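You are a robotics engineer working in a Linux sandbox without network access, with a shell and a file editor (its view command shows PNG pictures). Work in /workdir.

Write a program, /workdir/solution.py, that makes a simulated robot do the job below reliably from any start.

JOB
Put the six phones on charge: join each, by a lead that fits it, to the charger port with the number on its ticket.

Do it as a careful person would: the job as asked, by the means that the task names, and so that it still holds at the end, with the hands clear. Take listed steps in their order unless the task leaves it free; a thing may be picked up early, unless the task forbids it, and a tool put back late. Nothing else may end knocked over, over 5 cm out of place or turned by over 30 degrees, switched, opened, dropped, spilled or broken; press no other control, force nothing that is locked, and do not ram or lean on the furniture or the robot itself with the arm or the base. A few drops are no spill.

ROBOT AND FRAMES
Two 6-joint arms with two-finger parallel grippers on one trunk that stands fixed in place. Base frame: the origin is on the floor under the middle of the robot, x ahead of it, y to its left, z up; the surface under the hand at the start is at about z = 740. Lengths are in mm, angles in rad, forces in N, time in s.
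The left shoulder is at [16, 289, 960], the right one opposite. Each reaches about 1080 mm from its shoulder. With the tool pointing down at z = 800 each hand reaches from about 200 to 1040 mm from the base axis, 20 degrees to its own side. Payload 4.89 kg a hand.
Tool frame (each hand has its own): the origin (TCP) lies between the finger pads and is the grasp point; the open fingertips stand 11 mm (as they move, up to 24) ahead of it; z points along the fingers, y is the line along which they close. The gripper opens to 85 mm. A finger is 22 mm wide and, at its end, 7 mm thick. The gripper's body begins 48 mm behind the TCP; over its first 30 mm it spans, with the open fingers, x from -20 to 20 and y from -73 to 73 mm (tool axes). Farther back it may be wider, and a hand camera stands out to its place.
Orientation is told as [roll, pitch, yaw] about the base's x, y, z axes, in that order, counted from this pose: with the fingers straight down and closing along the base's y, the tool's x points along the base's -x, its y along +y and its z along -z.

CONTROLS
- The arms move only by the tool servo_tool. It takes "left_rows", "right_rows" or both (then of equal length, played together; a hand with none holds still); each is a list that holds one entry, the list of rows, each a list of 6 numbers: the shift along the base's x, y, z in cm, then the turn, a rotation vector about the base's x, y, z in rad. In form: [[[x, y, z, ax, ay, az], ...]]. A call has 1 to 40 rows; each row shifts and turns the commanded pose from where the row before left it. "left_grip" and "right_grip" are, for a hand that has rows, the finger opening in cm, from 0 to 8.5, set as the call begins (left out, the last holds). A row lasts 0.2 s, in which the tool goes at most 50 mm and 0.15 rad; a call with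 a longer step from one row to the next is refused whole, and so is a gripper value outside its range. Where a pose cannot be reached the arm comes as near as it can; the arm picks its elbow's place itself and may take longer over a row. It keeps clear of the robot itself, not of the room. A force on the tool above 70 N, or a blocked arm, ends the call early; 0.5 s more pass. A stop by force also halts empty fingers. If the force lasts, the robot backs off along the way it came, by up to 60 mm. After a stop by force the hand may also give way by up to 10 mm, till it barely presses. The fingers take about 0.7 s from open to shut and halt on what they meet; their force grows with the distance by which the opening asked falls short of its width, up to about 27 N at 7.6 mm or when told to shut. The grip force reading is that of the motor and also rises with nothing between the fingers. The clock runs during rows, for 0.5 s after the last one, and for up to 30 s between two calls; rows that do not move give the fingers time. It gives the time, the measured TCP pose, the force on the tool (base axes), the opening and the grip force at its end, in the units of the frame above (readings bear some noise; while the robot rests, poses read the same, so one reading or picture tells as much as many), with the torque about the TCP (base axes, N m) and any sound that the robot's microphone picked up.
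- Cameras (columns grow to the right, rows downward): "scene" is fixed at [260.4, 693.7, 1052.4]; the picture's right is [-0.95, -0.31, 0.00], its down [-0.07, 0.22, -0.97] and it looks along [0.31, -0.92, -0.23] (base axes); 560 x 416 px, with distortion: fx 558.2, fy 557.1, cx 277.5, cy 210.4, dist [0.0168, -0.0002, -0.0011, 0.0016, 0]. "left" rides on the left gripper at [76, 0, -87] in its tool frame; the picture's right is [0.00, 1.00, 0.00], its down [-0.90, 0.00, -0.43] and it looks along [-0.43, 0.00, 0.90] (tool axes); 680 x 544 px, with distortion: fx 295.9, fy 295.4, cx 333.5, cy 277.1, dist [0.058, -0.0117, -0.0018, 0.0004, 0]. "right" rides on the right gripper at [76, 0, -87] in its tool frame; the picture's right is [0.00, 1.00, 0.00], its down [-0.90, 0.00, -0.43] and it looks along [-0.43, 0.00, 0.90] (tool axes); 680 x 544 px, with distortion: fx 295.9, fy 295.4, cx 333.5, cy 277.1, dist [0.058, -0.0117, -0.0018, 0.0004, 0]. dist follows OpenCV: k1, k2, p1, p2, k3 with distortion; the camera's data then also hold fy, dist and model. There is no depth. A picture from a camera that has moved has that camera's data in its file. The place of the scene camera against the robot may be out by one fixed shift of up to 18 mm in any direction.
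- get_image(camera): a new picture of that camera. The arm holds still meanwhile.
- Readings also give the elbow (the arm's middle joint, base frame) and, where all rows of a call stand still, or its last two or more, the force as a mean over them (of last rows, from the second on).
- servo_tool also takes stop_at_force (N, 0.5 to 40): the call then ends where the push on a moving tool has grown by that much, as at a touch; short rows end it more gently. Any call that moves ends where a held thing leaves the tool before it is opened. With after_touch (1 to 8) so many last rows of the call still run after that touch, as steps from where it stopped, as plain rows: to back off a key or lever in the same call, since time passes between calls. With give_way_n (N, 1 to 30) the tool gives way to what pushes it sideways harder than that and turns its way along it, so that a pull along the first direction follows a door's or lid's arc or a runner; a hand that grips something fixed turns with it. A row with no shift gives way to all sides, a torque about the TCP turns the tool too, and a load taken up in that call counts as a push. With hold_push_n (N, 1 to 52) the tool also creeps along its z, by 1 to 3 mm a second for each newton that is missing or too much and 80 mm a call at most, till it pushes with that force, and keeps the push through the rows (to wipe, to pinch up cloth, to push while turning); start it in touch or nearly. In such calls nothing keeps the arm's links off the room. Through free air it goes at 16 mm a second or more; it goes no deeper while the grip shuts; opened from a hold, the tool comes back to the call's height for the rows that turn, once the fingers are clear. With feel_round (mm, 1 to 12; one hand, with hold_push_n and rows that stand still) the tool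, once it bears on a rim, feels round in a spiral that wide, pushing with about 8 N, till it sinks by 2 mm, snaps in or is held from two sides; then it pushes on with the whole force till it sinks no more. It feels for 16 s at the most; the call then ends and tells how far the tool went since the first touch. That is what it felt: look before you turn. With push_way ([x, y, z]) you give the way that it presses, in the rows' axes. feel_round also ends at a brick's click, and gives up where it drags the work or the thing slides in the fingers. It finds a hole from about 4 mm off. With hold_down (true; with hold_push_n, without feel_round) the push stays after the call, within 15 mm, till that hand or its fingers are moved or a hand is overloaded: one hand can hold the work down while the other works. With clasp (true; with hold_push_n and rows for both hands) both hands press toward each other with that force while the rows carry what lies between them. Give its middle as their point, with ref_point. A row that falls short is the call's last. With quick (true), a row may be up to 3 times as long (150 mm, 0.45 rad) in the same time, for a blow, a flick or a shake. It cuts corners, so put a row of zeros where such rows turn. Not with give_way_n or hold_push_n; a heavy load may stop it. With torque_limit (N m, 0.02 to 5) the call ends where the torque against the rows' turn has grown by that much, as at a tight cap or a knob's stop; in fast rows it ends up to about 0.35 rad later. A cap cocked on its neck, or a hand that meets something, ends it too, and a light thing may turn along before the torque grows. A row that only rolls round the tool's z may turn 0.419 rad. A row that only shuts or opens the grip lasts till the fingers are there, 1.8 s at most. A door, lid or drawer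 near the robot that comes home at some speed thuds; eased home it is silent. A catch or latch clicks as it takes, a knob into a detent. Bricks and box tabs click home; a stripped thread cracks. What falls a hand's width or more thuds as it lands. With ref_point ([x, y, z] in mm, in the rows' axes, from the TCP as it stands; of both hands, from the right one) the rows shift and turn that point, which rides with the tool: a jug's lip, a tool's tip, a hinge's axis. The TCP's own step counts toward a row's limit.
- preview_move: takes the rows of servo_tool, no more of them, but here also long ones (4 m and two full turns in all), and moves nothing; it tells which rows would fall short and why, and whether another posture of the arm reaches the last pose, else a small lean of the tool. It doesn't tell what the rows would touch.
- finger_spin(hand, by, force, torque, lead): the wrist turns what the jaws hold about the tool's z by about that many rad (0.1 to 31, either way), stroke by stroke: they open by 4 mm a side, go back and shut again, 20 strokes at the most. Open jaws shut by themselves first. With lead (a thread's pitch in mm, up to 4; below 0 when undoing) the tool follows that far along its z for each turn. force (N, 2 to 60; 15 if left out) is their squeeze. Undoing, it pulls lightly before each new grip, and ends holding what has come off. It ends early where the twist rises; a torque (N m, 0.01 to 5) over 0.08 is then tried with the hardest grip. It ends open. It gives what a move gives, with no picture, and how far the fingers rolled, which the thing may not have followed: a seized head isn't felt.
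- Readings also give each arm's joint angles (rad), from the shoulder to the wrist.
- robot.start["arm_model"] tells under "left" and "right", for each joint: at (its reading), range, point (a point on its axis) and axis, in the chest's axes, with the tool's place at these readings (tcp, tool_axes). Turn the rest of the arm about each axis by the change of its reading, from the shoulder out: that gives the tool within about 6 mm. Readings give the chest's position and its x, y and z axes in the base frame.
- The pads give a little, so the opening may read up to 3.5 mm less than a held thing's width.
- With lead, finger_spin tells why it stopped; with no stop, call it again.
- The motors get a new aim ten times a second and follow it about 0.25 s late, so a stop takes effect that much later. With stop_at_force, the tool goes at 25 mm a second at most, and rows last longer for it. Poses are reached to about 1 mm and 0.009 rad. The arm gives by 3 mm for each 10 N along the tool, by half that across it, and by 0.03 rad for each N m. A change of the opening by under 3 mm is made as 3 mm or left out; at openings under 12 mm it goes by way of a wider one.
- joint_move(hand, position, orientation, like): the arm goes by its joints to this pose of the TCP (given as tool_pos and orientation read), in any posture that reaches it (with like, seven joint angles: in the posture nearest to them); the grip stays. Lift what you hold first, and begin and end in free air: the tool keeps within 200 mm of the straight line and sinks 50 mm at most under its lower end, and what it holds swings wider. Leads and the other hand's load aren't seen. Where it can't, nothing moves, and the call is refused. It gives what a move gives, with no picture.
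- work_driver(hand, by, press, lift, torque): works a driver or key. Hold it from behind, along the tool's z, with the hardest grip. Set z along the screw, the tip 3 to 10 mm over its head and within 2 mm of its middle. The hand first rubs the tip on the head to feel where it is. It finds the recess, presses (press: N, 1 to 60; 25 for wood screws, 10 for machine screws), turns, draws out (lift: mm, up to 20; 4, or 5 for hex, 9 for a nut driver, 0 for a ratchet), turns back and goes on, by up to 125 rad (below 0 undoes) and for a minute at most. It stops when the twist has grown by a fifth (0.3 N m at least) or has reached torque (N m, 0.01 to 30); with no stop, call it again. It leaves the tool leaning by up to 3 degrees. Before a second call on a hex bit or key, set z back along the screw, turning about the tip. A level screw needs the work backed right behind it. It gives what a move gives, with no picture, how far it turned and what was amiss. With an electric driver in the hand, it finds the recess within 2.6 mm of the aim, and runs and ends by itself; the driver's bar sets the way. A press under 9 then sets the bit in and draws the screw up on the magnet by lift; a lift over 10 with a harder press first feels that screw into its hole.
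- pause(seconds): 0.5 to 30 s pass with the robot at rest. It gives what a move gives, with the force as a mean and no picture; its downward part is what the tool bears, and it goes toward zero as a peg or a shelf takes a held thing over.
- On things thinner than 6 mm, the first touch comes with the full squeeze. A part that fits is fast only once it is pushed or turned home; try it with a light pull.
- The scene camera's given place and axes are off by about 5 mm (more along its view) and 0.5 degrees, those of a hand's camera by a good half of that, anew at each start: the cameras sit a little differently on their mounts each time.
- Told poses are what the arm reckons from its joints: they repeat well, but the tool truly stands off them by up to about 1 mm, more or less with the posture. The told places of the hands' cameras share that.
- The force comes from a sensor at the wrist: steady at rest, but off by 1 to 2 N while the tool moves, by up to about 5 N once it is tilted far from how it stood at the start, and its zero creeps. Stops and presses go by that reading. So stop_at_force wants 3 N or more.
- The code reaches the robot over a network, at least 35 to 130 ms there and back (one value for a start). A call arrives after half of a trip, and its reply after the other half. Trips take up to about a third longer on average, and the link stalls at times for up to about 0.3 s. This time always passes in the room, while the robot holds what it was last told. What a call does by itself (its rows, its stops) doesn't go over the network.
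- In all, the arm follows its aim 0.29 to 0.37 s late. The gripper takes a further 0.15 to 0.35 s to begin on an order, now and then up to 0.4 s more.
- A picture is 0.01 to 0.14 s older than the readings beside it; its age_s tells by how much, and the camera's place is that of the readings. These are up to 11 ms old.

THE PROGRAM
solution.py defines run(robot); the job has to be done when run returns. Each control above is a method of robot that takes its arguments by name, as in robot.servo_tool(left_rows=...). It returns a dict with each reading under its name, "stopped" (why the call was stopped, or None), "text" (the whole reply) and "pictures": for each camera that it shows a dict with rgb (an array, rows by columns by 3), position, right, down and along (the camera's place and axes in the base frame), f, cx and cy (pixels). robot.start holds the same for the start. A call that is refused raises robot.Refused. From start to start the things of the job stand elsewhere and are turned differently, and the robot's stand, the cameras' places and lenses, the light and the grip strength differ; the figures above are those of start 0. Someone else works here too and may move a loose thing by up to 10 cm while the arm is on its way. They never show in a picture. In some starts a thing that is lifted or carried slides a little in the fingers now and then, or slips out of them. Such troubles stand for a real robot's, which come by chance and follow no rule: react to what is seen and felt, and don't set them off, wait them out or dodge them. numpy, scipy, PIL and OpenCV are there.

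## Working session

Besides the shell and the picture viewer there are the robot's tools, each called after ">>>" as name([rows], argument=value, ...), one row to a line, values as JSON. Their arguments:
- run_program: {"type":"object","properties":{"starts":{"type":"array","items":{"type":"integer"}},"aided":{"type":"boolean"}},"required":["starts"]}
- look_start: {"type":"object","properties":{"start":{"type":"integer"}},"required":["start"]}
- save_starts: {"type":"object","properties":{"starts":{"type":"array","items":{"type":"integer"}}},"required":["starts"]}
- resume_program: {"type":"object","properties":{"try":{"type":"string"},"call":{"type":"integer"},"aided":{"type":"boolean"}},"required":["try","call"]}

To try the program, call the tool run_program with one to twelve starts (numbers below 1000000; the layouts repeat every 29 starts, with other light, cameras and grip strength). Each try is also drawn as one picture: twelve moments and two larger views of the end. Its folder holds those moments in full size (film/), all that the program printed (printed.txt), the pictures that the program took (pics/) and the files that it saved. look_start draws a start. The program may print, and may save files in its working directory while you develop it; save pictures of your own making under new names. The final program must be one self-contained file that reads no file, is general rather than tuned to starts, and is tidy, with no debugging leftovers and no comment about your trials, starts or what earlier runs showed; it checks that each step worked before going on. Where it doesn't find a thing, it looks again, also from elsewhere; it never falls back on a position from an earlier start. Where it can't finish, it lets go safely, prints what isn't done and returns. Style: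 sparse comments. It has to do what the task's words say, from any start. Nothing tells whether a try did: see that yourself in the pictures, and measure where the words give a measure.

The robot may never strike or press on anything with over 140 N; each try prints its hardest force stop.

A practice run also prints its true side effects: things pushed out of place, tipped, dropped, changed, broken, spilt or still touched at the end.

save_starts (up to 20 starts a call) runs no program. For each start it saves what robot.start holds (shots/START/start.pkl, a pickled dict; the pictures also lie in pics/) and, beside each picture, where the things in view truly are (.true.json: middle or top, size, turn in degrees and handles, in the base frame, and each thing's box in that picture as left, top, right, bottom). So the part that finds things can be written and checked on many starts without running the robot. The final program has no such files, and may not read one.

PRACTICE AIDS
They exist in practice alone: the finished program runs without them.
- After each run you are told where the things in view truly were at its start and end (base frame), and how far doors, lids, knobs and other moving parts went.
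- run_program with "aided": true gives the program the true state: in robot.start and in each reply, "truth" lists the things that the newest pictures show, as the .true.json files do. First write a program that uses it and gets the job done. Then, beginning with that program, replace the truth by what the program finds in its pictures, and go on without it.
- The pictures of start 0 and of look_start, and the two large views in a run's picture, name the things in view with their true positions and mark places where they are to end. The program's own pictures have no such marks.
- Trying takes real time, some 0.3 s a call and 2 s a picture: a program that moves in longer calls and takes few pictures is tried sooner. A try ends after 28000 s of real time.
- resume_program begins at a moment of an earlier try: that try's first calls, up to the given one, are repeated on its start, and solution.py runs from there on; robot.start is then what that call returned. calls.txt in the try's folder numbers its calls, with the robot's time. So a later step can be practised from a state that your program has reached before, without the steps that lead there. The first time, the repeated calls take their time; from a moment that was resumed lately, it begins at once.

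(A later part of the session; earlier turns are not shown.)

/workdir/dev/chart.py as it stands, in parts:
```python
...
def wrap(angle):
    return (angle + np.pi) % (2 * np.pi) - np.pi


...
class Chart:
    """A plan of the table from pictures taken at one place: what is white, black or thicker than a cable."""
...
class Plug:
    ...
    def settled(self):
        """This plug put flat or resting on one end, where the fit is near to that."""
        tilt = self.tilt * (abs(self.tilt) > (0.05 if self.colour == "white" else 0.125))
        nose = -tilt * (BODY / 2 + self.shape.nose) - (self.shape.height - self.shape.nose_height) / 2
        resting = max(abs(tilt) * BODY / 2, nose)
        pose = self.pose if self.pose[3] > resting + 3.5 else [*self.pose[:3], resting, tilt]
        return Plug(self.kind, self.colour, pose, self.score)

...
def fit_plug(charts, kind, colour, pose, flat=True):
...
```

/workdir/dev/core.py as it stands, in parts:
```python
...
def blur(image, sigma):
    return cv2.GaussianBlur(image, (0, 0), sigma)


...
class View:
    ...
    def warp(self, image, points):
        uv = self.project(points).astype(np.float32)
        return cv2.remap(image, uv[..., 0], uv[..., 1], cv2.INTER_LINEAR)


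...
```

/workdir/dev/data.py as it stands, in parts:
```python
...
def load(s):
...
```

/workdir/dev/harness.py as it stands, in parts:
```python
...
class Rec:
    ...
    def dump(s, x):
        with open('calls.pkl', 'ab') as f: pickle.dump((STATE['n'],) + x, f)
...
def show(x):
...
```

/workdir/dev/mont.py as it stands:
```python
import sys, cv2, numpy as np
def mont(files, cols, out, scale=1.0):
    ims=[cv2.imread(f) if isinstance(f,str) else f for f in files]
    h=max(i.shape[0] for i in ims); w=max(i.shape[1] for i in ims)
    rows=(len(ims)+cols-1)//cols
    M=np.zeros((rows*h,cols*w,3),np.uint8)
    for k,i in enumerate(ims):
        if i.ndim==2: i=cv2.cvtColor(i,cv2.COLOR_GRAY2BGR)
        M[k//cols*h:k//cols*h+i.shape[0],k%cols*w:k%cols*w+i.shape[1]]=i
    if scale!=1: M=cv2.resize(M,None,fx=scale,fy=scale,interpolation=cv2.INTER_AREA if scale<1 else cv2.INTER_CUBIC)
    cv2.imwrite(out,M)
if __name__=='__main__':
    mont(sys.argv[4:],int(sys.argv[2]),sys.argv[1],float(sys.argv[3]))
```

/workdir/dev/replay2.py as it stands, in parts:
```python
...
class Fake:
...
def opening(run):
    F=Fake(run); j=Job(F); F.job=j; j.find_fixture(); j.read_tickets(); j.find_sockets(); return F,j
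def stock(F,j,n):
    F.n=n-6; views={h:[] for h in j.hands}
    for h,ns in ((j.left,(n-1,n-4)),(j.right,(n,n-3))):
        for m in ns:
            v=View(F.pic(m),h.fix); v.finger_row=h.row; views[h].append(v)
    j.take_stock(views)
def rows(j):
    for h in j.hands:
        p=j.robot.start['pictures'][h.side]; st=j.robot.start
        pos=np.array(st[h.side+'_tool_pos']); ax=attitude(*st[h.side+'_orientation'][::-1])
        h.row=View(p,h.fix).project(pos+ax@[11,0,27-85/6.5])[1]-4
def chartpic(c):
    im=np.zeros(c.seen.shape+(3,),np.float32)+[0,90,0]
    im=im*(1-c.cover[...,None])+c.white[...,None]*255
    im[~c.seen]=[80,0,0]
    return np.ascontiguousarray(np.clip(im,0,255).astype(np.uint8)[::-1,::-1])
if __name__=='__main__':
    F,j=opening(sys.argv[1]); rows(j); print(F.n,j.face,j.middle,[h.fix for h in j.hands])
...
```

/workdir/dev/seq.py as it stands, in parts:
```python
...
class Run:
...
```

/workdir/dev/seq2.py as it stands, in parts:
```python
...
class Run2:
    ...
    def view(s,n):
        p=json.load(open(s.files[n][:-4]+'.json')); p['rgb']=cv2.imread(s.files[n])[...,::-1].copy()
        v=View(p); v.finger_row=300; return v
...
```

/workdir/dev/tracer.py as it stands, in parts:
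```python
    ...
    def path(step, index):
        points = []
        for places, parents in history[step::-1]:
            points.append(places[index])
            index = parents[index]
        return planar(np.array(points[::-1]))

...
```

View /workdir/out/m1.png

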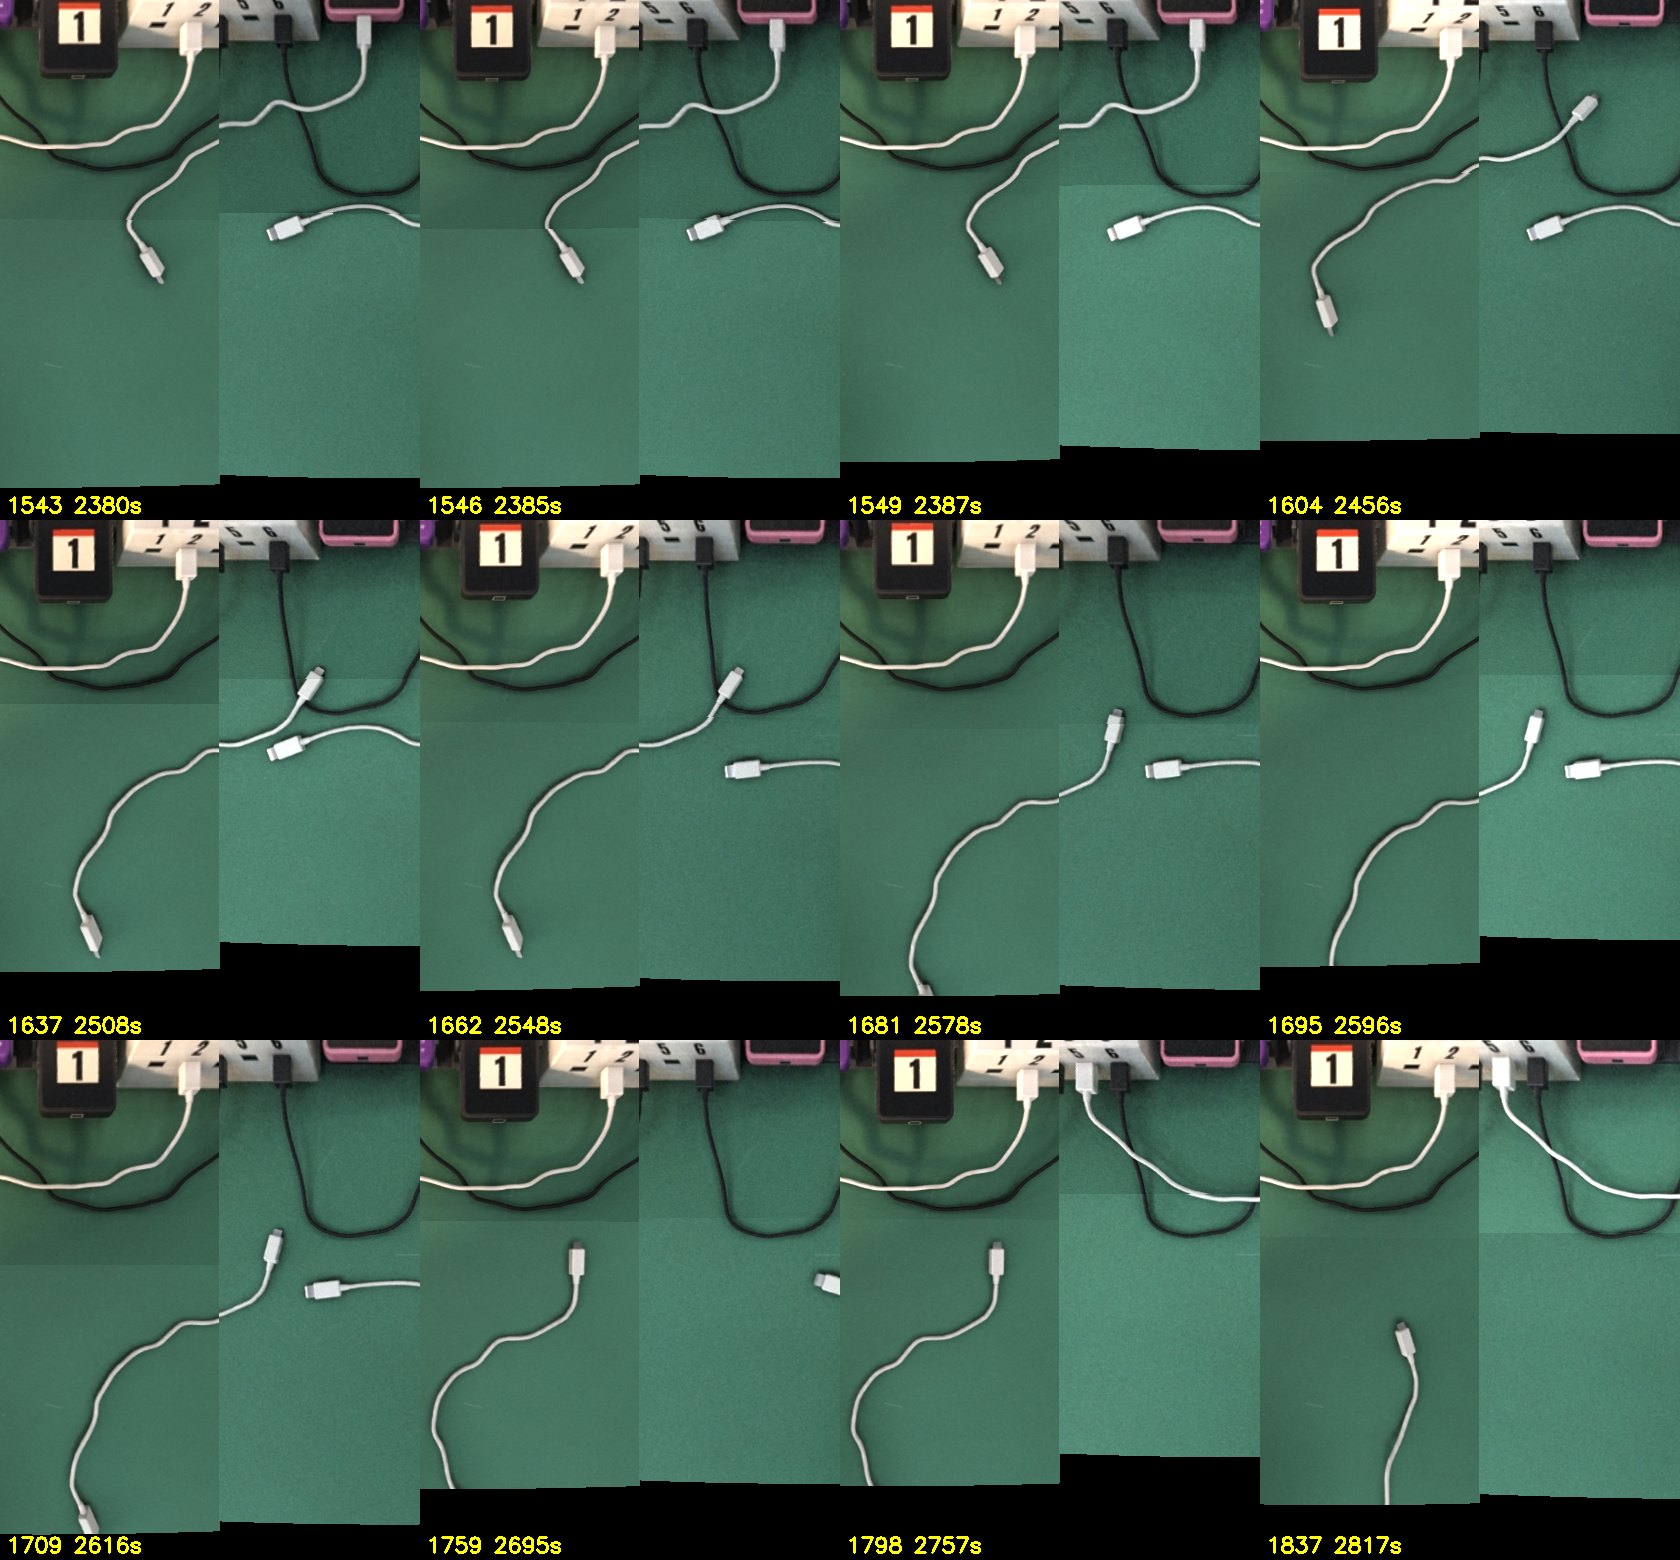

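>>> save_starts(starts=[2030,2031,2032,2033,2034,2035,2036,2037,2038,2039,2040,2041,2042,2043,2044,2045,2046,2047,2048,2049])

```text
shots/2030: start.pkl, pics/000_scene.true.json, pics/000_right.true.json, pics/000_left.true.json
shots/2031: start.pkl, pics/000_scene.true.json, pics/000_right.true.json, pics/000_left.true.json
shots/2032: start.pkl, pics/000_scene.true.json, pics/000_right.true.json, pics/000_left.true.json
shots/2033: start.pkl, pics/000_scene.true.json, pics/000_right.true.json, pics/000_left.true.json
shots/2034: start.pkl, pics/000_scene.true.json, pics/000_right.true.json, pics/000_left.true.json
shots/2035: start.pkl, pics/000_scene.true.json, pics/000_right.true.json, pics/000_left.true.json
shots/2036: start.pkl, pics/000_scene.true.json, pics/000_right.true.json, pics/000_left.true.json
shots/2037: start.pkl, pics/000_scene.true.json, pics/000_right.true.json, pics/000_left.true.json
shots/2038: start.pkl, pics/000_scene.true.json, pics/000_right.true.json, pics/000_left.true.json
shots/2039: start.pkl, pics/000_scene.true.json, pics/000_right.true.json, pics/000_left.true.json
shots/2040: start.pkl, pics/000_scene.true.json, pics/000_right.true.json, pics/000_left.true.json
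shots/2041: start.pkl, pics/000_scene.true.json, pics/000_right.true.json, pics/000_left.true.json
shots/2042: start.pkl, pics/000_scene.true.json, pics/000_right.true.json, pics/000_left.true.json
shots/2043: start.pkl, pics/000_scene.true.json, pics/000_right.true.json, pics/000_left.true.json
shots/2044: start.pkl, pics/000_scene.true.json, pics/000_right.true.json, pics/000_left.true.json
shots/2045: start.pkl, pics/000_scene.true.json, pics/000_right.true.json, pics/000_left.true.json
shots/2046: start.pkl, pics/000_scene.true.json, pics/000_right.true.json, pics/000_left.true.json
shots/2047: start.pkl, pics/000_scene.true.json, pics/000_right.true.json, pics/000_left.true.json
shots/2048: start.pkl, pics/000_scene.true.json, pics/000_right.true.json, pics/000_left.true.json
shots/2049: start.pkl, pics/000_scene.true.json, pics/000_right.true.json, pics/000_left.true.json
```

>>> save_starts(starts=[2050,2051,2055,986,987,988,989,990,991,992,993,995,999,1005,1011])

```text
shots/2050: start.pkl, pics/000_scene.true.json, pics/000_right.true.json, pics/000_left.true.json
shots/2051: start.pkl, pics/000_scene.true.json, pics/000_right.true.json, pics/000_left.true.json
shots/2055: start.pkl, pics/000_scene.true.json, pics/000_right.true.json, pics/000_left.true.json
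shots/986: start.pkl, pics/000_scene.true.json, pics/000_right.true.json, pics/000_left.true.json
shots/987: start.pkl, pics/000_scene.true.json, pics/000_right.true.json, pics/000_left.true.json
shots/988: start.pkl, pics/000_scene.true.json, pics/000_right.true.json, pics/000_left.true.json
shots/989: start.pkl, pics/000_scene.true.json, pics/000_right.true.json, pics/000_left.true.json
shots/990: start.pkl, pics/000_scene.true.json, pics/000_right.true.json, pics/000_left.true.json
shots/991: start.pkl, pics/000_scene.true.json, pics/000_right.true.json, pics/000_left.true.json
shots/992: start.pkl, pics/000_scene.true.json, pics/000_right.true.json, pics/000_left.true.json
shots/993: start.pkl, pics/000_scene.true.json, pics/000_right.true.json, pics/000_left.true.json
shots/995: start.pkl, pics/000_scene.true.json, pics/000_right.true.json, pics/000_left.true.json
shots/999: start.pkl, pics/000_scene.true.json, pics/000_right.true.json, pics/000_left.true.json
shots/1005: start.pkl, pics/000_scene.true.json, pics/000_right.true.json, pics/000_left.true.json
shots/1011: start.pkl, pics/000_scene.true.json, pics/000_right.true.json, pics/000_left.true.json
```

```bash
cd /workdir/dev; nproc; cmp ../solution.py solution_036.py && echo same; cat build.py | head -40; grep -n "def unmix" -A26 chart.py
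```

```text
2
same
"""Join the dev modules into one self-contained solution.py."""
import re
HEAD = '''"""Put six phones on charge: read the tickets, trace the leads and plug both ends of each one in."""
from collections import namedtuple
from functools import lru_cache
from itertools import combinations, permutations

import cv2
import numpy as np
from scipy import ndimage, optimize, spatial
from scipy.spatial.transform import Rotation
'''
consts, bodies = [], []
for name in ("core", "fixture", "chart", "tracer", "skills", "job"):
    text = open(f"/workdir/dev/{name}.py").read()
    text = "\n".join(l for l in text.split("\n") if not re.match(r"(from \S+ )?import ", l))
    at = re.search(r"^(class|def|@)", text, re.M).start()
    consts.append(text[:at].strip("\n"))
    bodies.append(text[at:].strip("\n"))
out = HEAD + "\n" + "\n".join(consts) + "\n\n\n" + "\n\n\n".join(bodies) + "\n"
open("/workdir/solution.py", "w").write(out)
print(len(out.split("\n")), "lines; long:", [i + 1 for i, l in enumerate(out.split("\n")) if len(l) > 120])
43:    def unmix(self, view, seen):
44-        pixels = view.rgb[::3, ::3].reshape(-1, 3).astype(np.float32)
45-        pale = pixels[pixels.min(1) >= np.percentile(pixels.min(1), 98)].mean(0)
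46-        balance = pale.mean() / pale
47-        pixels *= balance
48-        mat = np.median(pixels[pixels[:, 1] > 1.25 * pixels[:, 0] + 5], axis=0)
49-        tint = mat - mat.mean()
50-        rgb = view.warp(view.rgb.astype(np.float32) * balance, self.grid)
51-        light = rgb.mean(2)
52-        green = rgb @ (tint * mat.mean() / (tint @ tint))
53-        hue = (blur(green, 1) - 2) / (blur(light, 1) + 1)
54-        bare = ((hue > 0.65) & seen).astype(np.float32) + 1e-9
55-        small = [cv2.resize(layer, None, fx=self.cell / 4, fy=self.cell / 4, interpolation=cv2.INTER_AREA)
56-                 for layer in (light * bare, green * bare, bare)]
57-        small = [cv2.resize(blur(layer, 2) + 0.02 * blur(layer, 10) + 1e-5 * layer.mean(), bare.shape[::-1])
58-                 for layer in small]
59-        mat_light, mat_green = small[0] / small[2] + 1, small[1] / small[2] + 1
60-        stray = np.linalg.norm(rgb - light[..., None] - green[..., None] * tint / mat.mean(), axis=2) / (light + 25)
61-        plain = np.clip((0.45 - stray) / 0.2, 0, 1)
62-        cover = np.clip((0.72 - np.clip(green / mat_green, 0, 1) * plain) / 0.5, 0, 1)
63-        cover *= np.clip((0.85 - hue * plain * mat_light / mat_green) / 0.25, 0, 1)
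64-        bright = np.maximum(mat_light, 0.8 * np.median(mat_light))
65-        white = cover * np.clip((light / bright - 0.95) / 0.25, 0, 1)
66-        return white, cover - white
67-
68-    def at(self, layer, points):
69-        return sample(layer, ((np.asarray(points)[..., :2] - self.corner) / self.cell)[..., ::-1])
```

```bash
cd /workdir/dev; cat > t21.py <<'EOF'
"""cache the opening stage of the unlogged runs"""
from replay2 import *
from multiprocessing import Pool
cv2.setNumThreads(1)
def one(d):
    run=os.path.basename(d); out=f'/workdir/out/open_{run}.pkl'
    if os.path.exists(out): return
    try: F,j=opening(run)
    except Exception as e: print(run,'ERR',repr(e)); return
    rows(j); n=F.n+6
    for h in j.hands: h.robot=None
    j.robot=None
    pickle.dump((j,n),open(out,'wb')); print(run,n,round(j.face),j.middle,flush=True)
if __name__=='__main__':
    with Pool(2) as p: p.map(one,sorted(glob.glob('/workdir/runs/03[378]_*')),1)
EOF
time OMP_NUM_THREADS=1 python t21.py | tr '\n' ';'
```

```text
033_start1011 48 879 -72.0;033_start1005 44 778 -70.0;033_start987 44 778 -70.0;033_start986 44 678 -119.0;033_start988 44 778 -121.0;033_start989 44 828 -120.0;033_start990 44 778 -70.0;033_start991 44 678 -70.0;033_start992 44 828 -71.0;033_start993 44 679 -71.0;033_start995 44 678 -71.0;033_start999 44 778 -119.0;037_start2032 44 779 -122.0;037_start2030 44 678 -119.0;037_start2033 44 828 -121.0;037_start2034 44 778 -72.0;037_start2037 44 678 -70.0;037_start2036 44 828 -70.0;037_start2039 44 678 -70.0;037_start2040 44 678 -71.0;037_start2043 44 778 -118.0;037_start2041 44 728 -120.0;037_start2049 44 779 -70.0;037_start2055 44 879 -70.0;038_start2031 44 778 -70.0;038_start2035 44 679 -70.0;038_start2038 44 778 -71.0;038_start2042 44 828 -121.0;038_start2044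 44 678 -70.0;038_start2045 44 678 -71.0;038_start2046 44 678 -71.0;038_start2047 44 778 -119.0;038_start2048 44 828 -168.0;038_start2050 44 828 -71.0;038_start2051 44 778 -70.0;038_start2052 44 879 -119.0;
real	3m29.341s
user	5m47.310s
sys	0m6.963s
```

```bash
cd /workdir/dev; cp job.py job_036.py; cp chart.py chart_036.py; cat > t22.py <<'EOF'
"""first surveys under variants of unmix"""
from replay2 import *
from multiprocessing import Pool
import copy
cv2.setNumThreads(1)
P=dict(tol=0,warm=0)
def unmix(self, view, seen):
    pixels = view.rgb[::3, ::3].reshape(-1, 3).astype(np.float32)
    pale = pixels[pixels.min(1) >= np.percentile(pixels.min(1), 98)].mean(0)
    balance = pale.mean() / pale
    pixels *= balance
    mat = np.median(pixels[pixels[:, 1] > 1.25 * pixels[:, 0] + 5], axis=0)
    tint = mat - mat.mean()
    rgb = view.warp(view.rgb.astype(np.float32) * balance, self.grid)
    light = rgb.mean(2)
    axis = tint - P['warm'] * (tint[0] - tint[2]) / 2 * np.array([1, 0, -1])
    green = rgb @ (axis * mat.mean() / (tint @ axis))
    hue = (blur(green, 1) - 2) / (blur(light, 1) + 1)
    bare = ((hue > 0.65) & seen).astype(np.float32) + 1e-9
    small = [cv2.resize(layer, None, fx=self.cell / 4, fy=self.cell / 4, interpolation=cv2.INTER_AREA)
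             for layer in (light * bare, green * bare, bare)]
    small = [cv2.resize(blur(layer, 2) + 0.02 * blur(layer, 10) + 1e-5 * layer.mean(), bare.shape[::-1])
             for layer in small]
    mat_light, mat_green = small[0] / small[2] + 1, small[1] / small[2] + 1
    stray = np.linalg.norm(rgb - light[..., None] - green[..., None] * tint / mat.mean(), axis=2) / (light + 25)
    plain = np.clip((0.45 - stray) / 0.2, 0, 1)
    green = green - P['tol'] * np.maximum(light - P.get('start',1) * mat_light, 0)
    cover = np.clip((0.72 - np.clip(green / mat_green, 0, 1) * plain) / 0.5, 0, 1)
    cover *= np.clip((0.85 - hue * plain * mat_light / mat_green) / 0.25, 0, 1)
    bright = np.maximum(mat_light, 0.8 * np.median(mat_light))
    white = cover * np.clip((light / bright - 0.95) / 0.25, 0, 1)
    return white, cover - white
Chart.unmix=unmix
V={'old':dict(tol=0,warm=0,start=1),'tol':dict(tol=0.5,warm=0,start=1.5),'warm':dict(tol=0,warm=0.7,start=1),'both':dict(tol=0.4,warm=0.5,start=1.5)}
def charts(run,name):
    P.update(V[name]); j,n=pickle.load(open(f'/workdir/out/open_{run}.pkl','rb')); F=Fake(run); stock(F,j,n); return j
def one(run):
    out=[]
    for name in V:
        j=charts(run,name); ps=[p for l in j.leads for p in l.plugs]
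        w=[p.score for p in ps if p.colour=='white']; b=[p.score for p in ps if p.colour=='black']
        out.append(f"{name} n{sum(all(p.score for p in l.plugs) for l in j.leads)}/{len(j.plugs):2d} w{min(w):.2f},{np.mean(w):.2f} b{min(b):.2f},{np.mean(b):.2f} m{min(l.margin for l in j.leads):2.0f}")
    print(run[9:].rjust(4),' | '.join(out),flush=True)
if __name__=='__main__':
    with Pool(2) as p: p.map(one,[os.path.basename(d) for d in sorted(glob.glob('/workdir/runs/03[378]_*'))][::-1],1)
EOF
time OMP_NUM_THREADS=1 python t22.py
```

```text
2052 old n2/ 8 w0.00,0.35 b0.60,0.69 m 0 | tol n6/12 w0.72,0.82 b0.62,0.70 m40 | warm n6/12 w0.55,0.72 b0.68,0.73 m39 | both n6/12 w0.74,0.84 b0.67,0.73 m40
2051 old n6/12 w0.80,0.86 b0.71,0.75 m40 | tol n6/12 w0.85,0.89 b0.73,0.76 m40 | warm n6/12 w0.81,0.87 b0.74,0.77 m40 | both n6/12 w0.85,0.89 b0.74,0.77 m40
2050 old n6/12 w0.79,0.86 b0.62,0.65 m40 | tol n6/12 w0.80,0.87 b0.62,0.67 m40 | warm n6/12 w0.79,0.86 b0.63,0.66 m40 | both n6/12 w0.80,0.87 b0.62,0.67 m40
2048 old n6/12 w0.75,0.84 b0.65,0.73 m30 | tol n6/15 w0.77,0.85 b0.69,0.75 m29 | warm n6/14 w0.77,0.85 b0.70,0.76 m31 | both n6/15 w0.77,0.86 b0.70,0.76 m31
2047 old n6/12 w0.75,0.82 b0.73,0.76 m16 | tol n6/12 w0.76,0.83 b0.74,0.76 m15 | warm n6/12 w0.74,0.82 b0.76,0.78 m15 | both n6/12 w0.75,0.83 b0.75,0.78 m16
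2046 old n6/12 w0.82,0.88 b0.61,0.70 m40 | tol n6/12 w0.84,0.90 b0.63,0.71 m40 | warm n6/12 w0.85,0.89 b0.67,0.74 m40 | both n6/12 w0.86,0.90 b0.67,0.73 m40
2045 old n6/12 w0.81,0.85 b0.73,0.78 m40 | tol n6/12 w0.82,0.87 b0.75,0.79 m40 | warm n6/12 w0.82,0.86 b0.76,0.80 m40 | both n6/12 w0.83,0.88 b0.76,0.80 m40
2044 old n6/12 w0.73,0.81 b0.51,0.66 m37 | tol n6/12 w0.72,0.82 b0.51,0.67 m36 | warm n6/12 w0.75,0.82 b0.53,0.67 m37 | both n6/12 w0.74,0.83 b0.53,0.67 m37
2042 old n6/12 w0.73,0.82 b0.67,0.72 m40 | tol n6/12 w0.78,0.84 b0.72,0.74 m40 | warm n6/12 w0.73,0.84 b0.72,0.75 m40 | both n6/12 w0.78,0.85 b0.73,0.75 m40
2038 old n6/12 w0.77,0.83 b0.70,0.75 m12 | tol n6/12 w0.78,0.84 b0.70,0.76 m13 | warm n6/12 w0.79,0.84 b0.70,0.77 m11 | both n6/12 w0.79,0.84 b0.70,0.77 m13
2035 old n6/12 w0.74,0.83 b0.61,0.66 m25 | tol n6/12 w0.78,0.85 b0.62,0.67 m25 | warm n6/12 w0.73,0.83 b0.67,0.72 m40 | both n6/12 w0.77,0.85 b0.65,0.71 m40
2031 old n6/13 w0.56,0.78 b0.74,0.77 m39 | tol n6/13 w0.57,0.79 b0.74,0.77 m39 | warm n6/13 w0.56,0.79 b0.75,0.78 m39 | both n6/13 w0.56,0.79 b0.75,0.78 m39
2055 old n6/12 w0.78,0.84 b0.67,0.75 m37 | tol n6/14 w0.81,0.86 b0.67,0.75 m37 | warm n6/12 w0.79,0.85 b0.71,0.77 m40 | both n6/14 w0.80,0.86 b0.70,0.76 m40
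2049 old n6/12 w0.73,0.81 b0.67,0.73 m14 | tol n6/12 w0.75,0.83 b0.68,0.74 m15 | warm n6/12 w0.73,0.81 b0.70,0.75 m14 | both n6/12 w0.75,0.83 b0.70,0.75 m15
2043 old n6/12 w0.79,0.88 b0.69,0.75 m30 | tol n6/12 w0.88,0.92 b0.70,0.76 m29 | warm n6/12 w0.82,0.89 b0.73,0.77 m29 | both n6/12 w0.88,0.92 b0.72,0.77 m29
2041 old n6/13 w0.72,0.83 b0.54,0.64 m37 | tol n6/13 w0.74,0.86 b0.56,0.65 m37 | warm n6/12 w0.74,0.84 b0.56,0.66 m40 | both n6/13 w0.75,0.86 b0.57,0.66 m38
2040 old n6/13 w0.79,0.86 b0.46,0.61 m31 | tol n6/13 w0.79,0.88 b0.48,0.62 m31 | warm n6/13 w0.79,0.86 b0.50,0.67 m27 | both n6/13 w0.79,0.88 b0.51,0.66 m29
2039 old n6/13 w0.76,0.85 b0.62,0.70 m37 | tol n6/13 w0.76,0.86 b0.62,0.72 m37 | warm n6/13 w0.76,0.86 b0.68,0.74 m39 | both n6/13 w0.76,0.87 b0.66,0.74 m38
2037 old n6/12 w0.75,0.82 b0.60,0.65 m39 | tol n6/12 w0.77,0.84 b0.60,0.65 m39 | warm n6/12 w0.79,0.84 b0.59,0.65 m40 | both n6/12 w0.79,0.85 b0.59,0.65 m40
2036 old n6/12 w0.76,0.84 b0.58,0.71 m40 | tol n6/12 w0.82,0.88 b0.57,0.71 m39 | warm n6/12 w0.76,0.85 b0.60,0.72 m40 | both n6/12 w0.82,0.88 b0.59,0.72 m40
2034 old n6/13 w0.63,0.77 b0.66,0.74 m35 | tol n6/12 w0.73,0.82 b0.66,0.74 m35 | warm n6/12 w0.71,0.83 b0.73,0.79 m33 | both n6/12 w0.78,0.85 b0.71,0.78 m33
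2033 old n6/12 w0.69,0.77 b0.59,0.67 m37 | tol n6/12 w0.73,0.80 b0.60,0.68 m37 | warm n6/12 w0.69,0.78 b0.60,0.69 m36 | both n6/12 w0.73,0.80 b0.61,0.69 m37
2032 old n6/13 w0.79,0.84 b0.47,0.59 m32 | tol n6/13 w0.80,0.86 b0.48,0.59 m32 | warm n6/13 w0.79,0.85 b0.52,0.63 m33 | both n6/13 w0.80,0.86 b0.51,0.62 m33
2030 old n6/13 w0.72,0.79 b0.50,0.60 m21 | tol n6/13 w0.76,0.83 b0.53,0.62 m20 | warm n6/13 w0.80,0.85 b0.55,0.65 m24 | both n6/13 w0.80,0.85 b0.55,0.65 m23
 999 old n6/12 w0.79,0.86 b0.62,0.72 m31 | tol n6/12 w0.88,0.90 b0.67,0.74 m31 | warm n6/12 w0.82,0.87 b0.69,0.75 m29 | both n6/12 w0.87,0.90 b0.70,0.75 m30
 995 old n6/13 w0.80,0.84 b0.51,0.60 m 2 | tol n6/13 w0.82,0.86 b0.51,0.62 m 2 | warm n6/13 w0.80,0.85 b0.65,0.71 m32 | both n6/13 w0.82,0.86 b0.61,0.68 m19
 993 old n6/12 w0.77,0.84 b0.60,0.66 m40 | tol n6/12 w0.77,0.86 b0.60,0.66 m40 | warm n6/12 w0.77,0.86 b0.62,0.68 m40 | both n6/12 w0.78,0.87 b0.62,0.67 m40
 992 old n6/12 w0.68,0.79 b0.57,0.67 m32 | tol n6/12 w0.77,0.82 b0.57,0.68 m32 | warm n6/12 w0.72,0.80 b0.60,0.72 m38 | both n6/12 w0.76,0.83 b0.60,0.71 m36
 991 old n6/12 w0.71,0.82 b0.59,0.71 m38 | tol n6/12 w0.72,0.82 b0.59,0.72 m38 | warm n6/12 w0.72,0.82 b0.64,0.74 m40 | both n6/12 w0.72,0.83 b0.62,0.74 m40
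 990 old n6/12 w0.77,0.80 b0.70,0.75 m33 | tol n6/12 w0.79,0.83 b0.71,0.75 m34 | warm n6/12 w0.76,0.82 b0.71,0.77 m34 | both n6/12 w0.79,0.84 b0.71,0.76 m34
 989 old n6/12 w0.71,0.82 b0.65,0.71 m40 | tol n6/12 w0.74,0.84 b0.65,0.72 m40 | warm n6/12 w0.72,0.82 b0.67,0.72 m40 | both n6/12 w0.74,0.84 b0.66,0.72 m40
 988 old n6/13 w0.82,0.85 b0.52,0.64 m33 | tol n6/13 w0.83,0.88 b0.53,0.65 m34 | warm n6/12 w0.82,0.86 b0.57,0.67 m34 | both n6/12 w0.84,0.88 b0.56,0.67 m33
 987 old n6/13 w0.56,0.83 b0.74,0.76 m39 | tol n6/13 w0.56,0.84 b0.74,0.76 m39 | warm n6/13 w0.56,0.83 b0.75,0.78 m39 | both n6/13 w0.56,0.85 b0.75,0.77 m39
 986 old n6/12 w0.78,0.80 b0.58,0.64 m23 | tol n6/12 w0.78,0.82 b0.60,0.66 m23 | warm n6/12 w0.79,0.82 b0.61,0.66 m24 | both n6/12 w0.79,0.83 b0.61,0.67 m23
1011 old n6/12 w0.63,0.77 b0.73,0.75 m40 | tol n6/14 w0.63,0.80 b0.73,0.75 m38 | warm n6/12 w0.67,0.81 b0.71,0.74 m40 | both n6/12 w0.66,0.82 b0.72,0.75 m40
1005 old n6/12 w0.79,0.84 b0.69,0.74 m17 | tol n6/12 w0.82,0.87 b0.70,0.75 m16 | warm n6/12 w0.81,0.85 b0.71,0.76 m16 | both n6/12 w0.83,0.87 b0.71,0.76 m16
real	6m45.896s
user	12m1.557s
sys	0m14.366s
```

```bash
cd /workdir/dev; cat > t23.py <<'EOF'
from t22 import *
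ims=[]
for run in ('038_start2052','038_start2048','037_start2055','033_start995'):
    j=charts(run,'both'); used=[p for l in j.leads for p in l.plugs]
    print(run,j.face,j.middle,show([p for p in j.plugs if p not in used]))
    ims+=[chartpic(j.charts[h])[:330] for h in j.hands]
mont(ims,2,'/workdir/out/m1.png',0.85)
EOF
python t23.py; cat cl.py | head -40; head -40 ../runs/036_start407/notes.txt | cut -c1-220
```

```text
038_start2052 878.7663744570372 -119.0 ()
038_start2048 827.9176564134578 -168.0 (<w.flat 841.1,178.2 90d s0.45> <w.flat 840.4,142.0 -92d s0.43> <w.wide 842.8,178.0 87d s0.43>)
037_start2055 878.5047691122729 -70.0 (<w.flat 891.1,278.4 88d s0.42> <w.flat 889.1,242.8 -98d s0.41>)
033_start995 677.9761905392251 -71.0 (<b.round 426.2,-148.2 57d s0.40>)
"""re-fit all close looks of runs: lying against free fit against truth"""
from seq import *
np.set_printoptions(suppress=True,precision=1,linewidth=200)
out=[]
for run in sys.argv[1:]:
    R=Run(run)
    for l in open(R.dir+'/notes.txt'):
        w=l.split()
        if len(w)>2 and w[1]=='close':
            n=int(w[0]); m=re.search(r'<(\w)\.(\w+) (\S+),(\S+) (\S+)d',l); col={'w':'white','b':'black'}[m[1]]; kind=m[2]; x,y,h=float(m[3]),float(m[4]),np.radians(float(m[5]))
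            V=[R.view(k) for k in (n,n-2,n-4)]
            T=[t for t in V[0].truth if 'plug' in t['name'] and np.hypot(t['centre'][0]-x,t['centre'][1]-y)<8]
            if not T: continue
            t=T[0]; charts=[Chart([v],x-60,x+60,y-60,y+60,0.5) for v in V]
            p0=fit_plug(charts[:1],kind,col,np.array([x,y,h,0,0])); f=fit_plug(charts,kind,col,p0.pose,flat=False); ly=fit_plug(charts,kind,col,f.pose*[1,1,1,0,0])
            out.append((run,n,kind,col,V[0].side,f.pose,f.score,ly.pose,ly.score,t['centre'],t['yaw']+90,t['tilt']-90))
pickle.dump(out,open('/workdir/out/cl.pkl','wb'))
23 measure -> ([flat l[778.5 245.  773.8]] [wide l[778.3 -25.4 773.9]] [round l[778.5 160.  773.8]] [wide l[778.2 -85.4 773.8]] [flat l[778.4  77.8 773.4]] [wide l[778.4   4.8 773.7]] [wide l[778.4 -55.1 773.5]] [wide l[
38 measure -> ([wide l[778.3 -25.4 773.9] r[778.2 -24.8 771.7]] [wide l[778.2 -85.4 773.8] r[777.8 -84.7 772.2]] [flat r[ 777.9 -218.   772.1]] [wide l[778.4 -55.1 773.5] r[778.1 -55.  771.8]] [round r[ 777.9 -300.   772
44 survey 13 plugs cpu 17 order 1:m39 3:m40 6:m33 4:m6 2:m40 5:m40
44       link1 lead1(<w.flat 662.4,-20.0 17d s0.80><w.wide 677.8,-70.0 17d s0.51> m39)
44       link3 lead3(<w.flat 729.6,-116.2 -16d s0.77><w.wide 745.6,-69.0 -17d s0.73> m40)
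44       link6 lead6(<b.round 722.0,-307.8 23d s0.76><b.wide 702.4,-259.8 22d s0.74> m33)
44       link4 lead4(<b.round 648.3,94.8 -6d s0.74><b.wide 643.1,42.8 -7d s0.61> m6)
44       link2 lead2(<w.flat 687.7,274.2 30d s0.78><w.wide 713.7,228.9 30d s0.74> m40)
44       link5 lead5(<w.flat 613.0,-385.4 2d s0.86><w.wide 612.9,-328.9 2d s0.83> m40)
44       spare (<w.flat 676.6,-68.2 22d s0.44>)
44 clear_away <-  lead4(<b.round 648.3,94.8 -6d s0.74><b.wide 643.1,42.8 -7d s0.61> m6) 0
50 close <b.round 647.4,95.1 -6d s0.66> TRUE round [650.0, 95.0, 744.0] -6d t0
54    . l [647.8  95.  765. ] F [0.3 0.1 1.2] w 17.2 left joints allow a turn about the tool's z of: [3.142, -2.793] | stopped in row 7 (left hand): the force on the tool changed by as much as was asked; the commanded po
56 take left grip([647.4  95.1] -6d w9 p0.00 l0.0) -> table 741.0 width 8.8
59    . l [638.8 111.2 766.3] F [-0.1  0.1  0.1] w 8.8 left joints allow a turn about the tool's z of: [3.316, -2.618] | stopped in row 4 (left hand): the force on the tool changed by as much as was asked; the commanded 
61 lay grip([639.4 111.1] 0d w9 p0.00 l0.0)
61 shift -> <b.round 639.4,111.1 0d s1.00>
67 survey 12 plugs cpu 25 order 1:m40 3:m40 6:m40 4:m12 2:m40 5:m40
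67       link1 lead1(<w.flat 662.6,-20.2 17d s0.94><w.wide 677.8,-70.2 16d s0.63> m40)
67       link3 lead3(<w.flat 729.7,-116.8 -16d s0.94><w.wide 745.8,-69.2 -17d s0.83> m40)
67       link6 lead6(<b.round 720.9,-308.6 22d s0.84><b.wide 701.8,-260.2 21d s0.75> m40)
67       link4 lead4(<b.round 639.7,110.4 0d s0.89><b.wide 643.5,42.6 -7d s0.78> m12)
67       link2 lead2(<w.flat 687.9,274.1 30d s0.90><w.wide 714.1,228.7 30d s0.80> m40)
67       link5 lead5(<w.flat 613.2,-385.4 1d s0.98><w.wide 613.5,-329.2 2d s0.99> m40)
67 clear_away <-  lead4(<b.round 639.7,110.4 0d s0.89><b.wide 643.5,42.6 -7d s0.78> m12) 1
73 close <b.wide 642.9,43.1 -6d s0.58> TRUE wide  [642.0, 44.0, 744.0] -6d t0
77    . l [642.9  43.4 764.5] F [0.2 0.2 0.6] w 24.4 left joints allow a turn about the tool's z of: [3.316, -2.793] | stopped in row 8 (left hand): the force on the tool changed by as much as was asked; the commanded po
79 take left grip([642.9  43.1] -6d w16 p0.00 l0.0) -> table 740.7 width 16.1
82    . l [578.9  -4.8 766. ] F [0.7 0.1 1.4] w 16.1 left joints allow a turn about the tool's z of: [3.491, -2.443] | stopped in row 4 (left hand): the force on the tool changed by as much as was asked; the commanded po
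84 lay grip([578.9  -4.9] 0d w16 p0.00 l0.0)
84 shift -> <b.wide 578.9,-4.9 0d s1.00>
90 survey 12 plugs cpu 34 order 1:m40 3:m40 6:m40 4:m26 2:m40 5:m40
90       link1 lead1(<w.flat 662.4,-20.0 17d s0.96><w.wide 677.8,-69.9 18d s0.70> m40)
90       link3 lead3(<w.flat 729.7,-116.5 -16d s0.91><w.wide 745.8,-69.2 -17d s0.86> m40)
90       link6 lead6(<b.round 721.8,-308.4 22d s0.91><b.wide 702.4,-260.1 23d s0.90> m40)
90       link4 lead4(<b.round 639.5,110.6 0d s0.91><b.wide 584.0,-6.1 -20d s0.74> m26)
90       link2 lead2(<w.flat 687.9,274.2 29d s0.97><w.wide 714.0,229.1 29d s0.92> m40)
90       link5 lead5(<w.flat 613.0,-385.4 2d s0.99><w.wide 612.9,-328.9 2d s0.94> m40)
90 plug_in <-  lead1(<w.flat 662.4,-20.0 17d s0.96><w.wide 677.8,-69.9 18d s0.70> m40) 0
96 close <w.flat 661.7,-18.6 18d s0.78> TRUE small [660.0, -19.0, 744.0] 18d t0
```

View /workdir/out/m1.png

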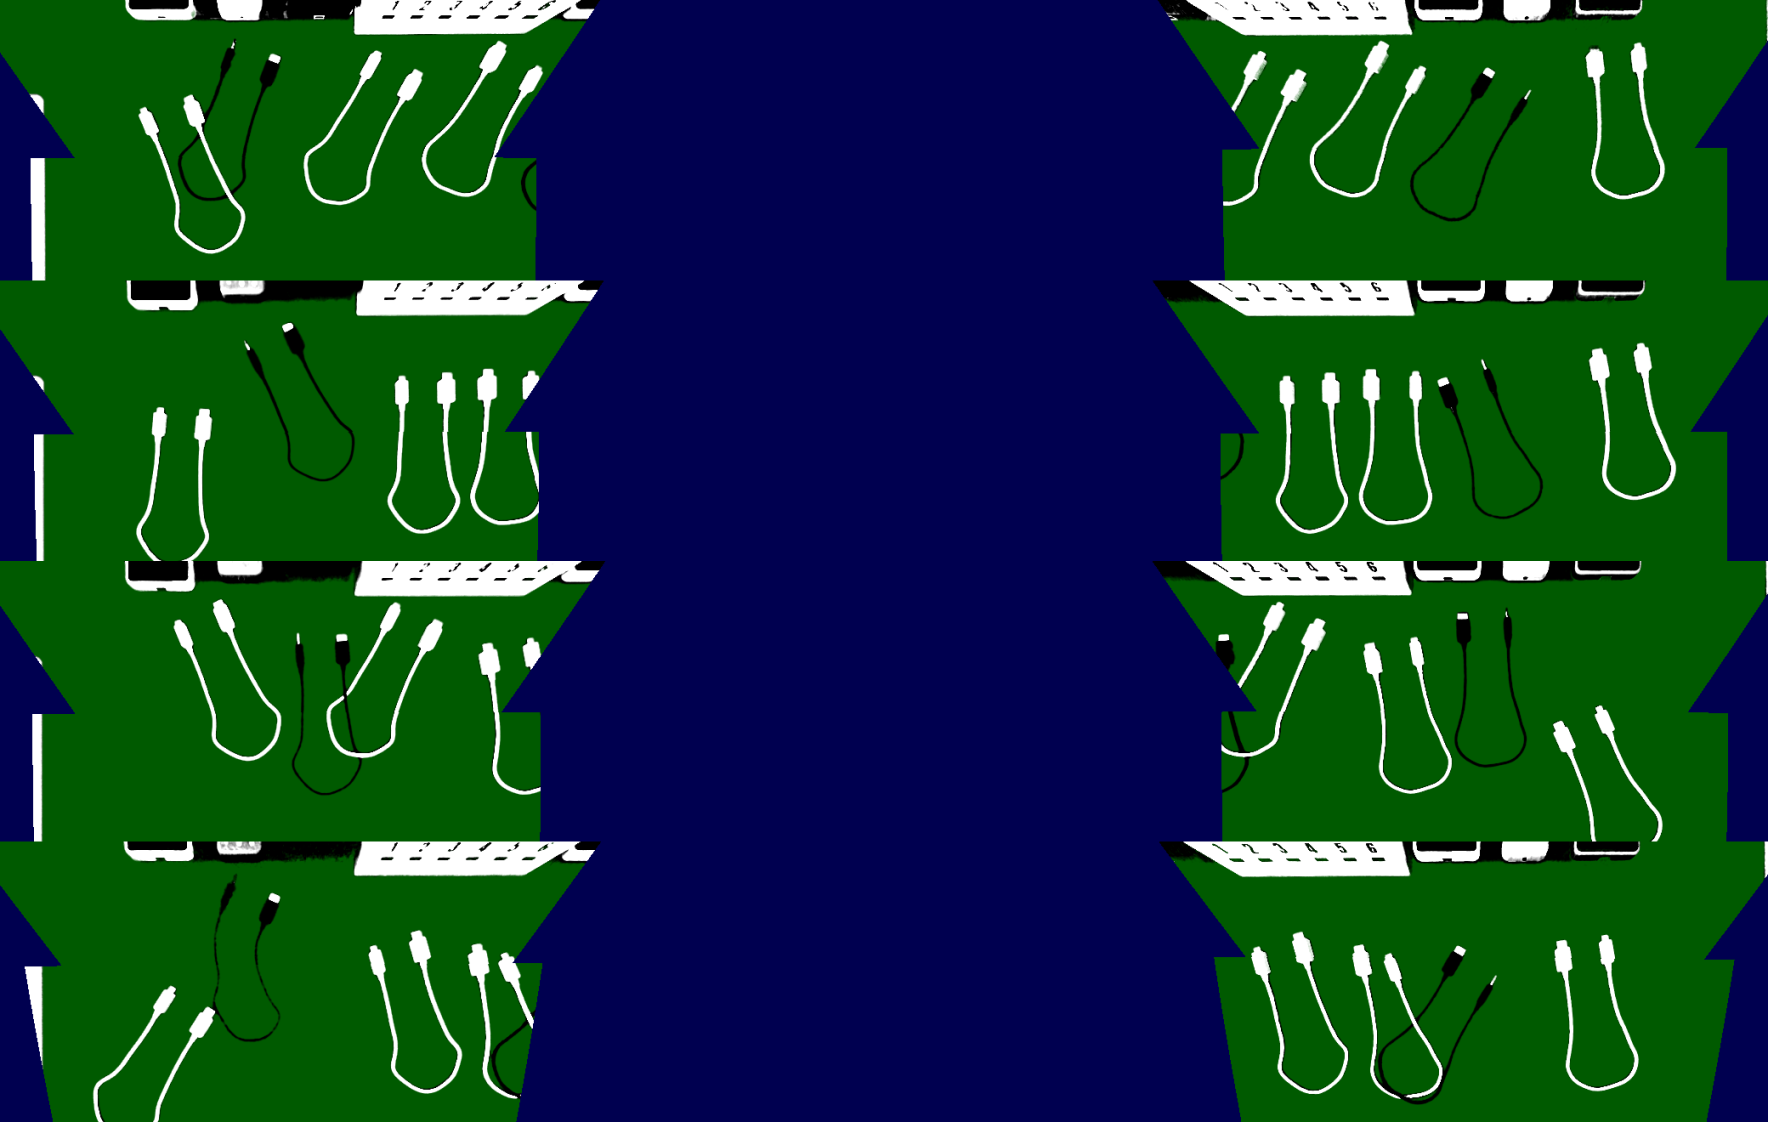

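```bash
cd /workdir/dev; cat > t24.py <<'EOF'
"""close looks of logged runs under variants of unmix"""
import t22
from t22 import P,Pool
from seq import *
import re,glob,os
V={'old':dict(tol=0,warm=0,start=1),'both':dict(tol=0.4,warm=0.5,start=1.5),'more':dict(tol=0.3,warm=0.8,start=1.5)}
def one(run):
    R=Run(run); out=[]
    lines=[l for l in open(R.dir+'/notes.txt') if l.split()[1:2]==['close']]
    for l in lines[::2]:
        w=l.split(); n=int(w[0]); m=re.search(r'<(\w)\.(\w+) (\S+),(\S+) (\S+)d',l); col={'w':'white','b':'black'}[m[1]]; kind=m[2]; x,y,h=float(m[3]),float(m[4]),np.radians(float(m[5]))
        Vs=[R.view(k) for k in (n,n-2,n-4)]
        T=[t for t in Vs[0].truth if 'plug' in t['name'] and np.hypot(t['centre'][0]-x,t['centre'][1]-y)<8]
        if not T: continue
        t=T[0]; row=[]
        for name in V:
            P.update(V[name]); charts=[Chart([v],x-90,x+90,y-90,y+90,0.5) for v in Vs]
            p0=fit_plug(charts[:1],kind,col,np.array([x,y,h,0,0])); f=fit_plug(charts,kind,col,p0.pose,flat=False); s=f.settled()
            row.append([*(s.middle-t['centre']),np.degrees(wrap(s.heading-np.radians(t['yaw']+90))),np.degrees(f.tilt)-(90-t.get('tilt',90)),np.degrees(s.tilt)-(90-t.get('tilt',90)),f.score])
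        out.append((run,n,col,kind,np.array(row)))
    return out
if __name__=='__main__':
    with Pool(2) as p: out=sum(p.map(one,[os.path.basename(d) for d in sorted(glob.glob('/workdir/runs/03[56]_*'))],1),[])
    pickle.dump(out,open('/workdir/out/cl2.pkl','wb')); np.set_printoptions(suppress=True,precision=2,linewidth=200)
    for col,kind in (('white','flat'),('white','wide'),('black','round'),('black','wide')):
        A=np.array([o[4] for o in out if o[2:4]==(col,kind)]); A=A[A[:,0,6]>0.35]; print(col,kind,len(A))
        for i,name in enumerate(V): print('  ',name.ljust(5),'mean',A[:,i].mean(0),'sd',A[:,i].std(0),'p95',np.percentile(abs(A[:,i,3:6]),95,axis=0))
EOF
time OMP_NUM_THREADS=1 python t24.py
```

```text
white flat 49
   old   mean [ 1.04 -0.05 -0.07  0.09  0.15 -0.34  0.85] sd [0.77 0.76 0.24 0.5  1.85 1.27 0.06] p95 [0.86 4.79 3.  ]
   both  mean [ 1.04 -0.06 -0.07  0.04  0.31 -0.21  0.87] sd [0.79 0.77 0.29 0.39 1.8  1.   0.05] p95 [0.66 4.76 3.  ]
   more  mean [ 1.06 -0.07 -0.07  0.01  0.44 -0.21  0.87] sd [0.78 0.77 0.29 0.39 1.82 1.   0.05] p95 [0.66 4.83 3.  ]
white wide 35
   old   mean [ 0.37  0.04  0.49  0.03  0.54 -0.2   0.82] sd [0.64 0.8  0.06 0.34 1.42 1.16 0.05] p95 [0.52 2.04 0.  ]
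   both  mean [ 0.33  0.04  0.49  0.07  0.78 -0.03  0.85] sd [0.66 0.79 0.2  0.38 1.36 0.83 0.05] p95 [0.72 2.14 0.86]
   more  mean [ 0.34  0.04  0.51  0.05  0.83 -0.12  0.85] sd [0.66 0.79 0.12 0.38 1.45 1.27 0.05] p95 [0.72 2.14 0.86]
black round 32
   old   mean [-1.95 -0.09  0.47 -0.02  1.17  0.    0.59] sd [1.15 1.15 0.17 0.49 1.8  0.   0.05] p95 [1.01 4.18 0.  ]
   both  mean [-1.89 -0.07  0.47 -0.03  0.39  0.    0.61] sd [1.11 1.07 0.17 0.49 2.04 0.   0.05] p95 [1.   3.82 0.  ]
   more  mean [-1.85 -0.06  0.47  0.08  0.16  0.    0.62] sd [1.14 1.05 0.17 0.48 1.98 0.   0.05] p95 [1.   3.67 0.  ]
black wide 46
   old   mean [ 0.39 -0.03  0.15 -0.26 -0.52 -1.19  0.62] sd [0.84 0.87 0.63 0.47 4.57 2.93 0.07] p95 [ 1.   11.54  6.5 ]
   both  mean [ 0.37 -0.01  0.15 -0.22 -0.47 -1.17  0.63] sd [0.87 0.94 0.63 0.42 4.59 2.85 0.07] p95 [ 0.91 12.    6.5 ]
   more  mean [ 0.36 -0.02  0.15 -0.17 -0.37 -1.19  0.64] sd [0.85 0.95 0.63 0.47 4.52 2.93 0.07] p95 [ 1.   11.46  6.5 ]
real	3m20.832s
user	4m38.709s
sys	0m12.987s
```

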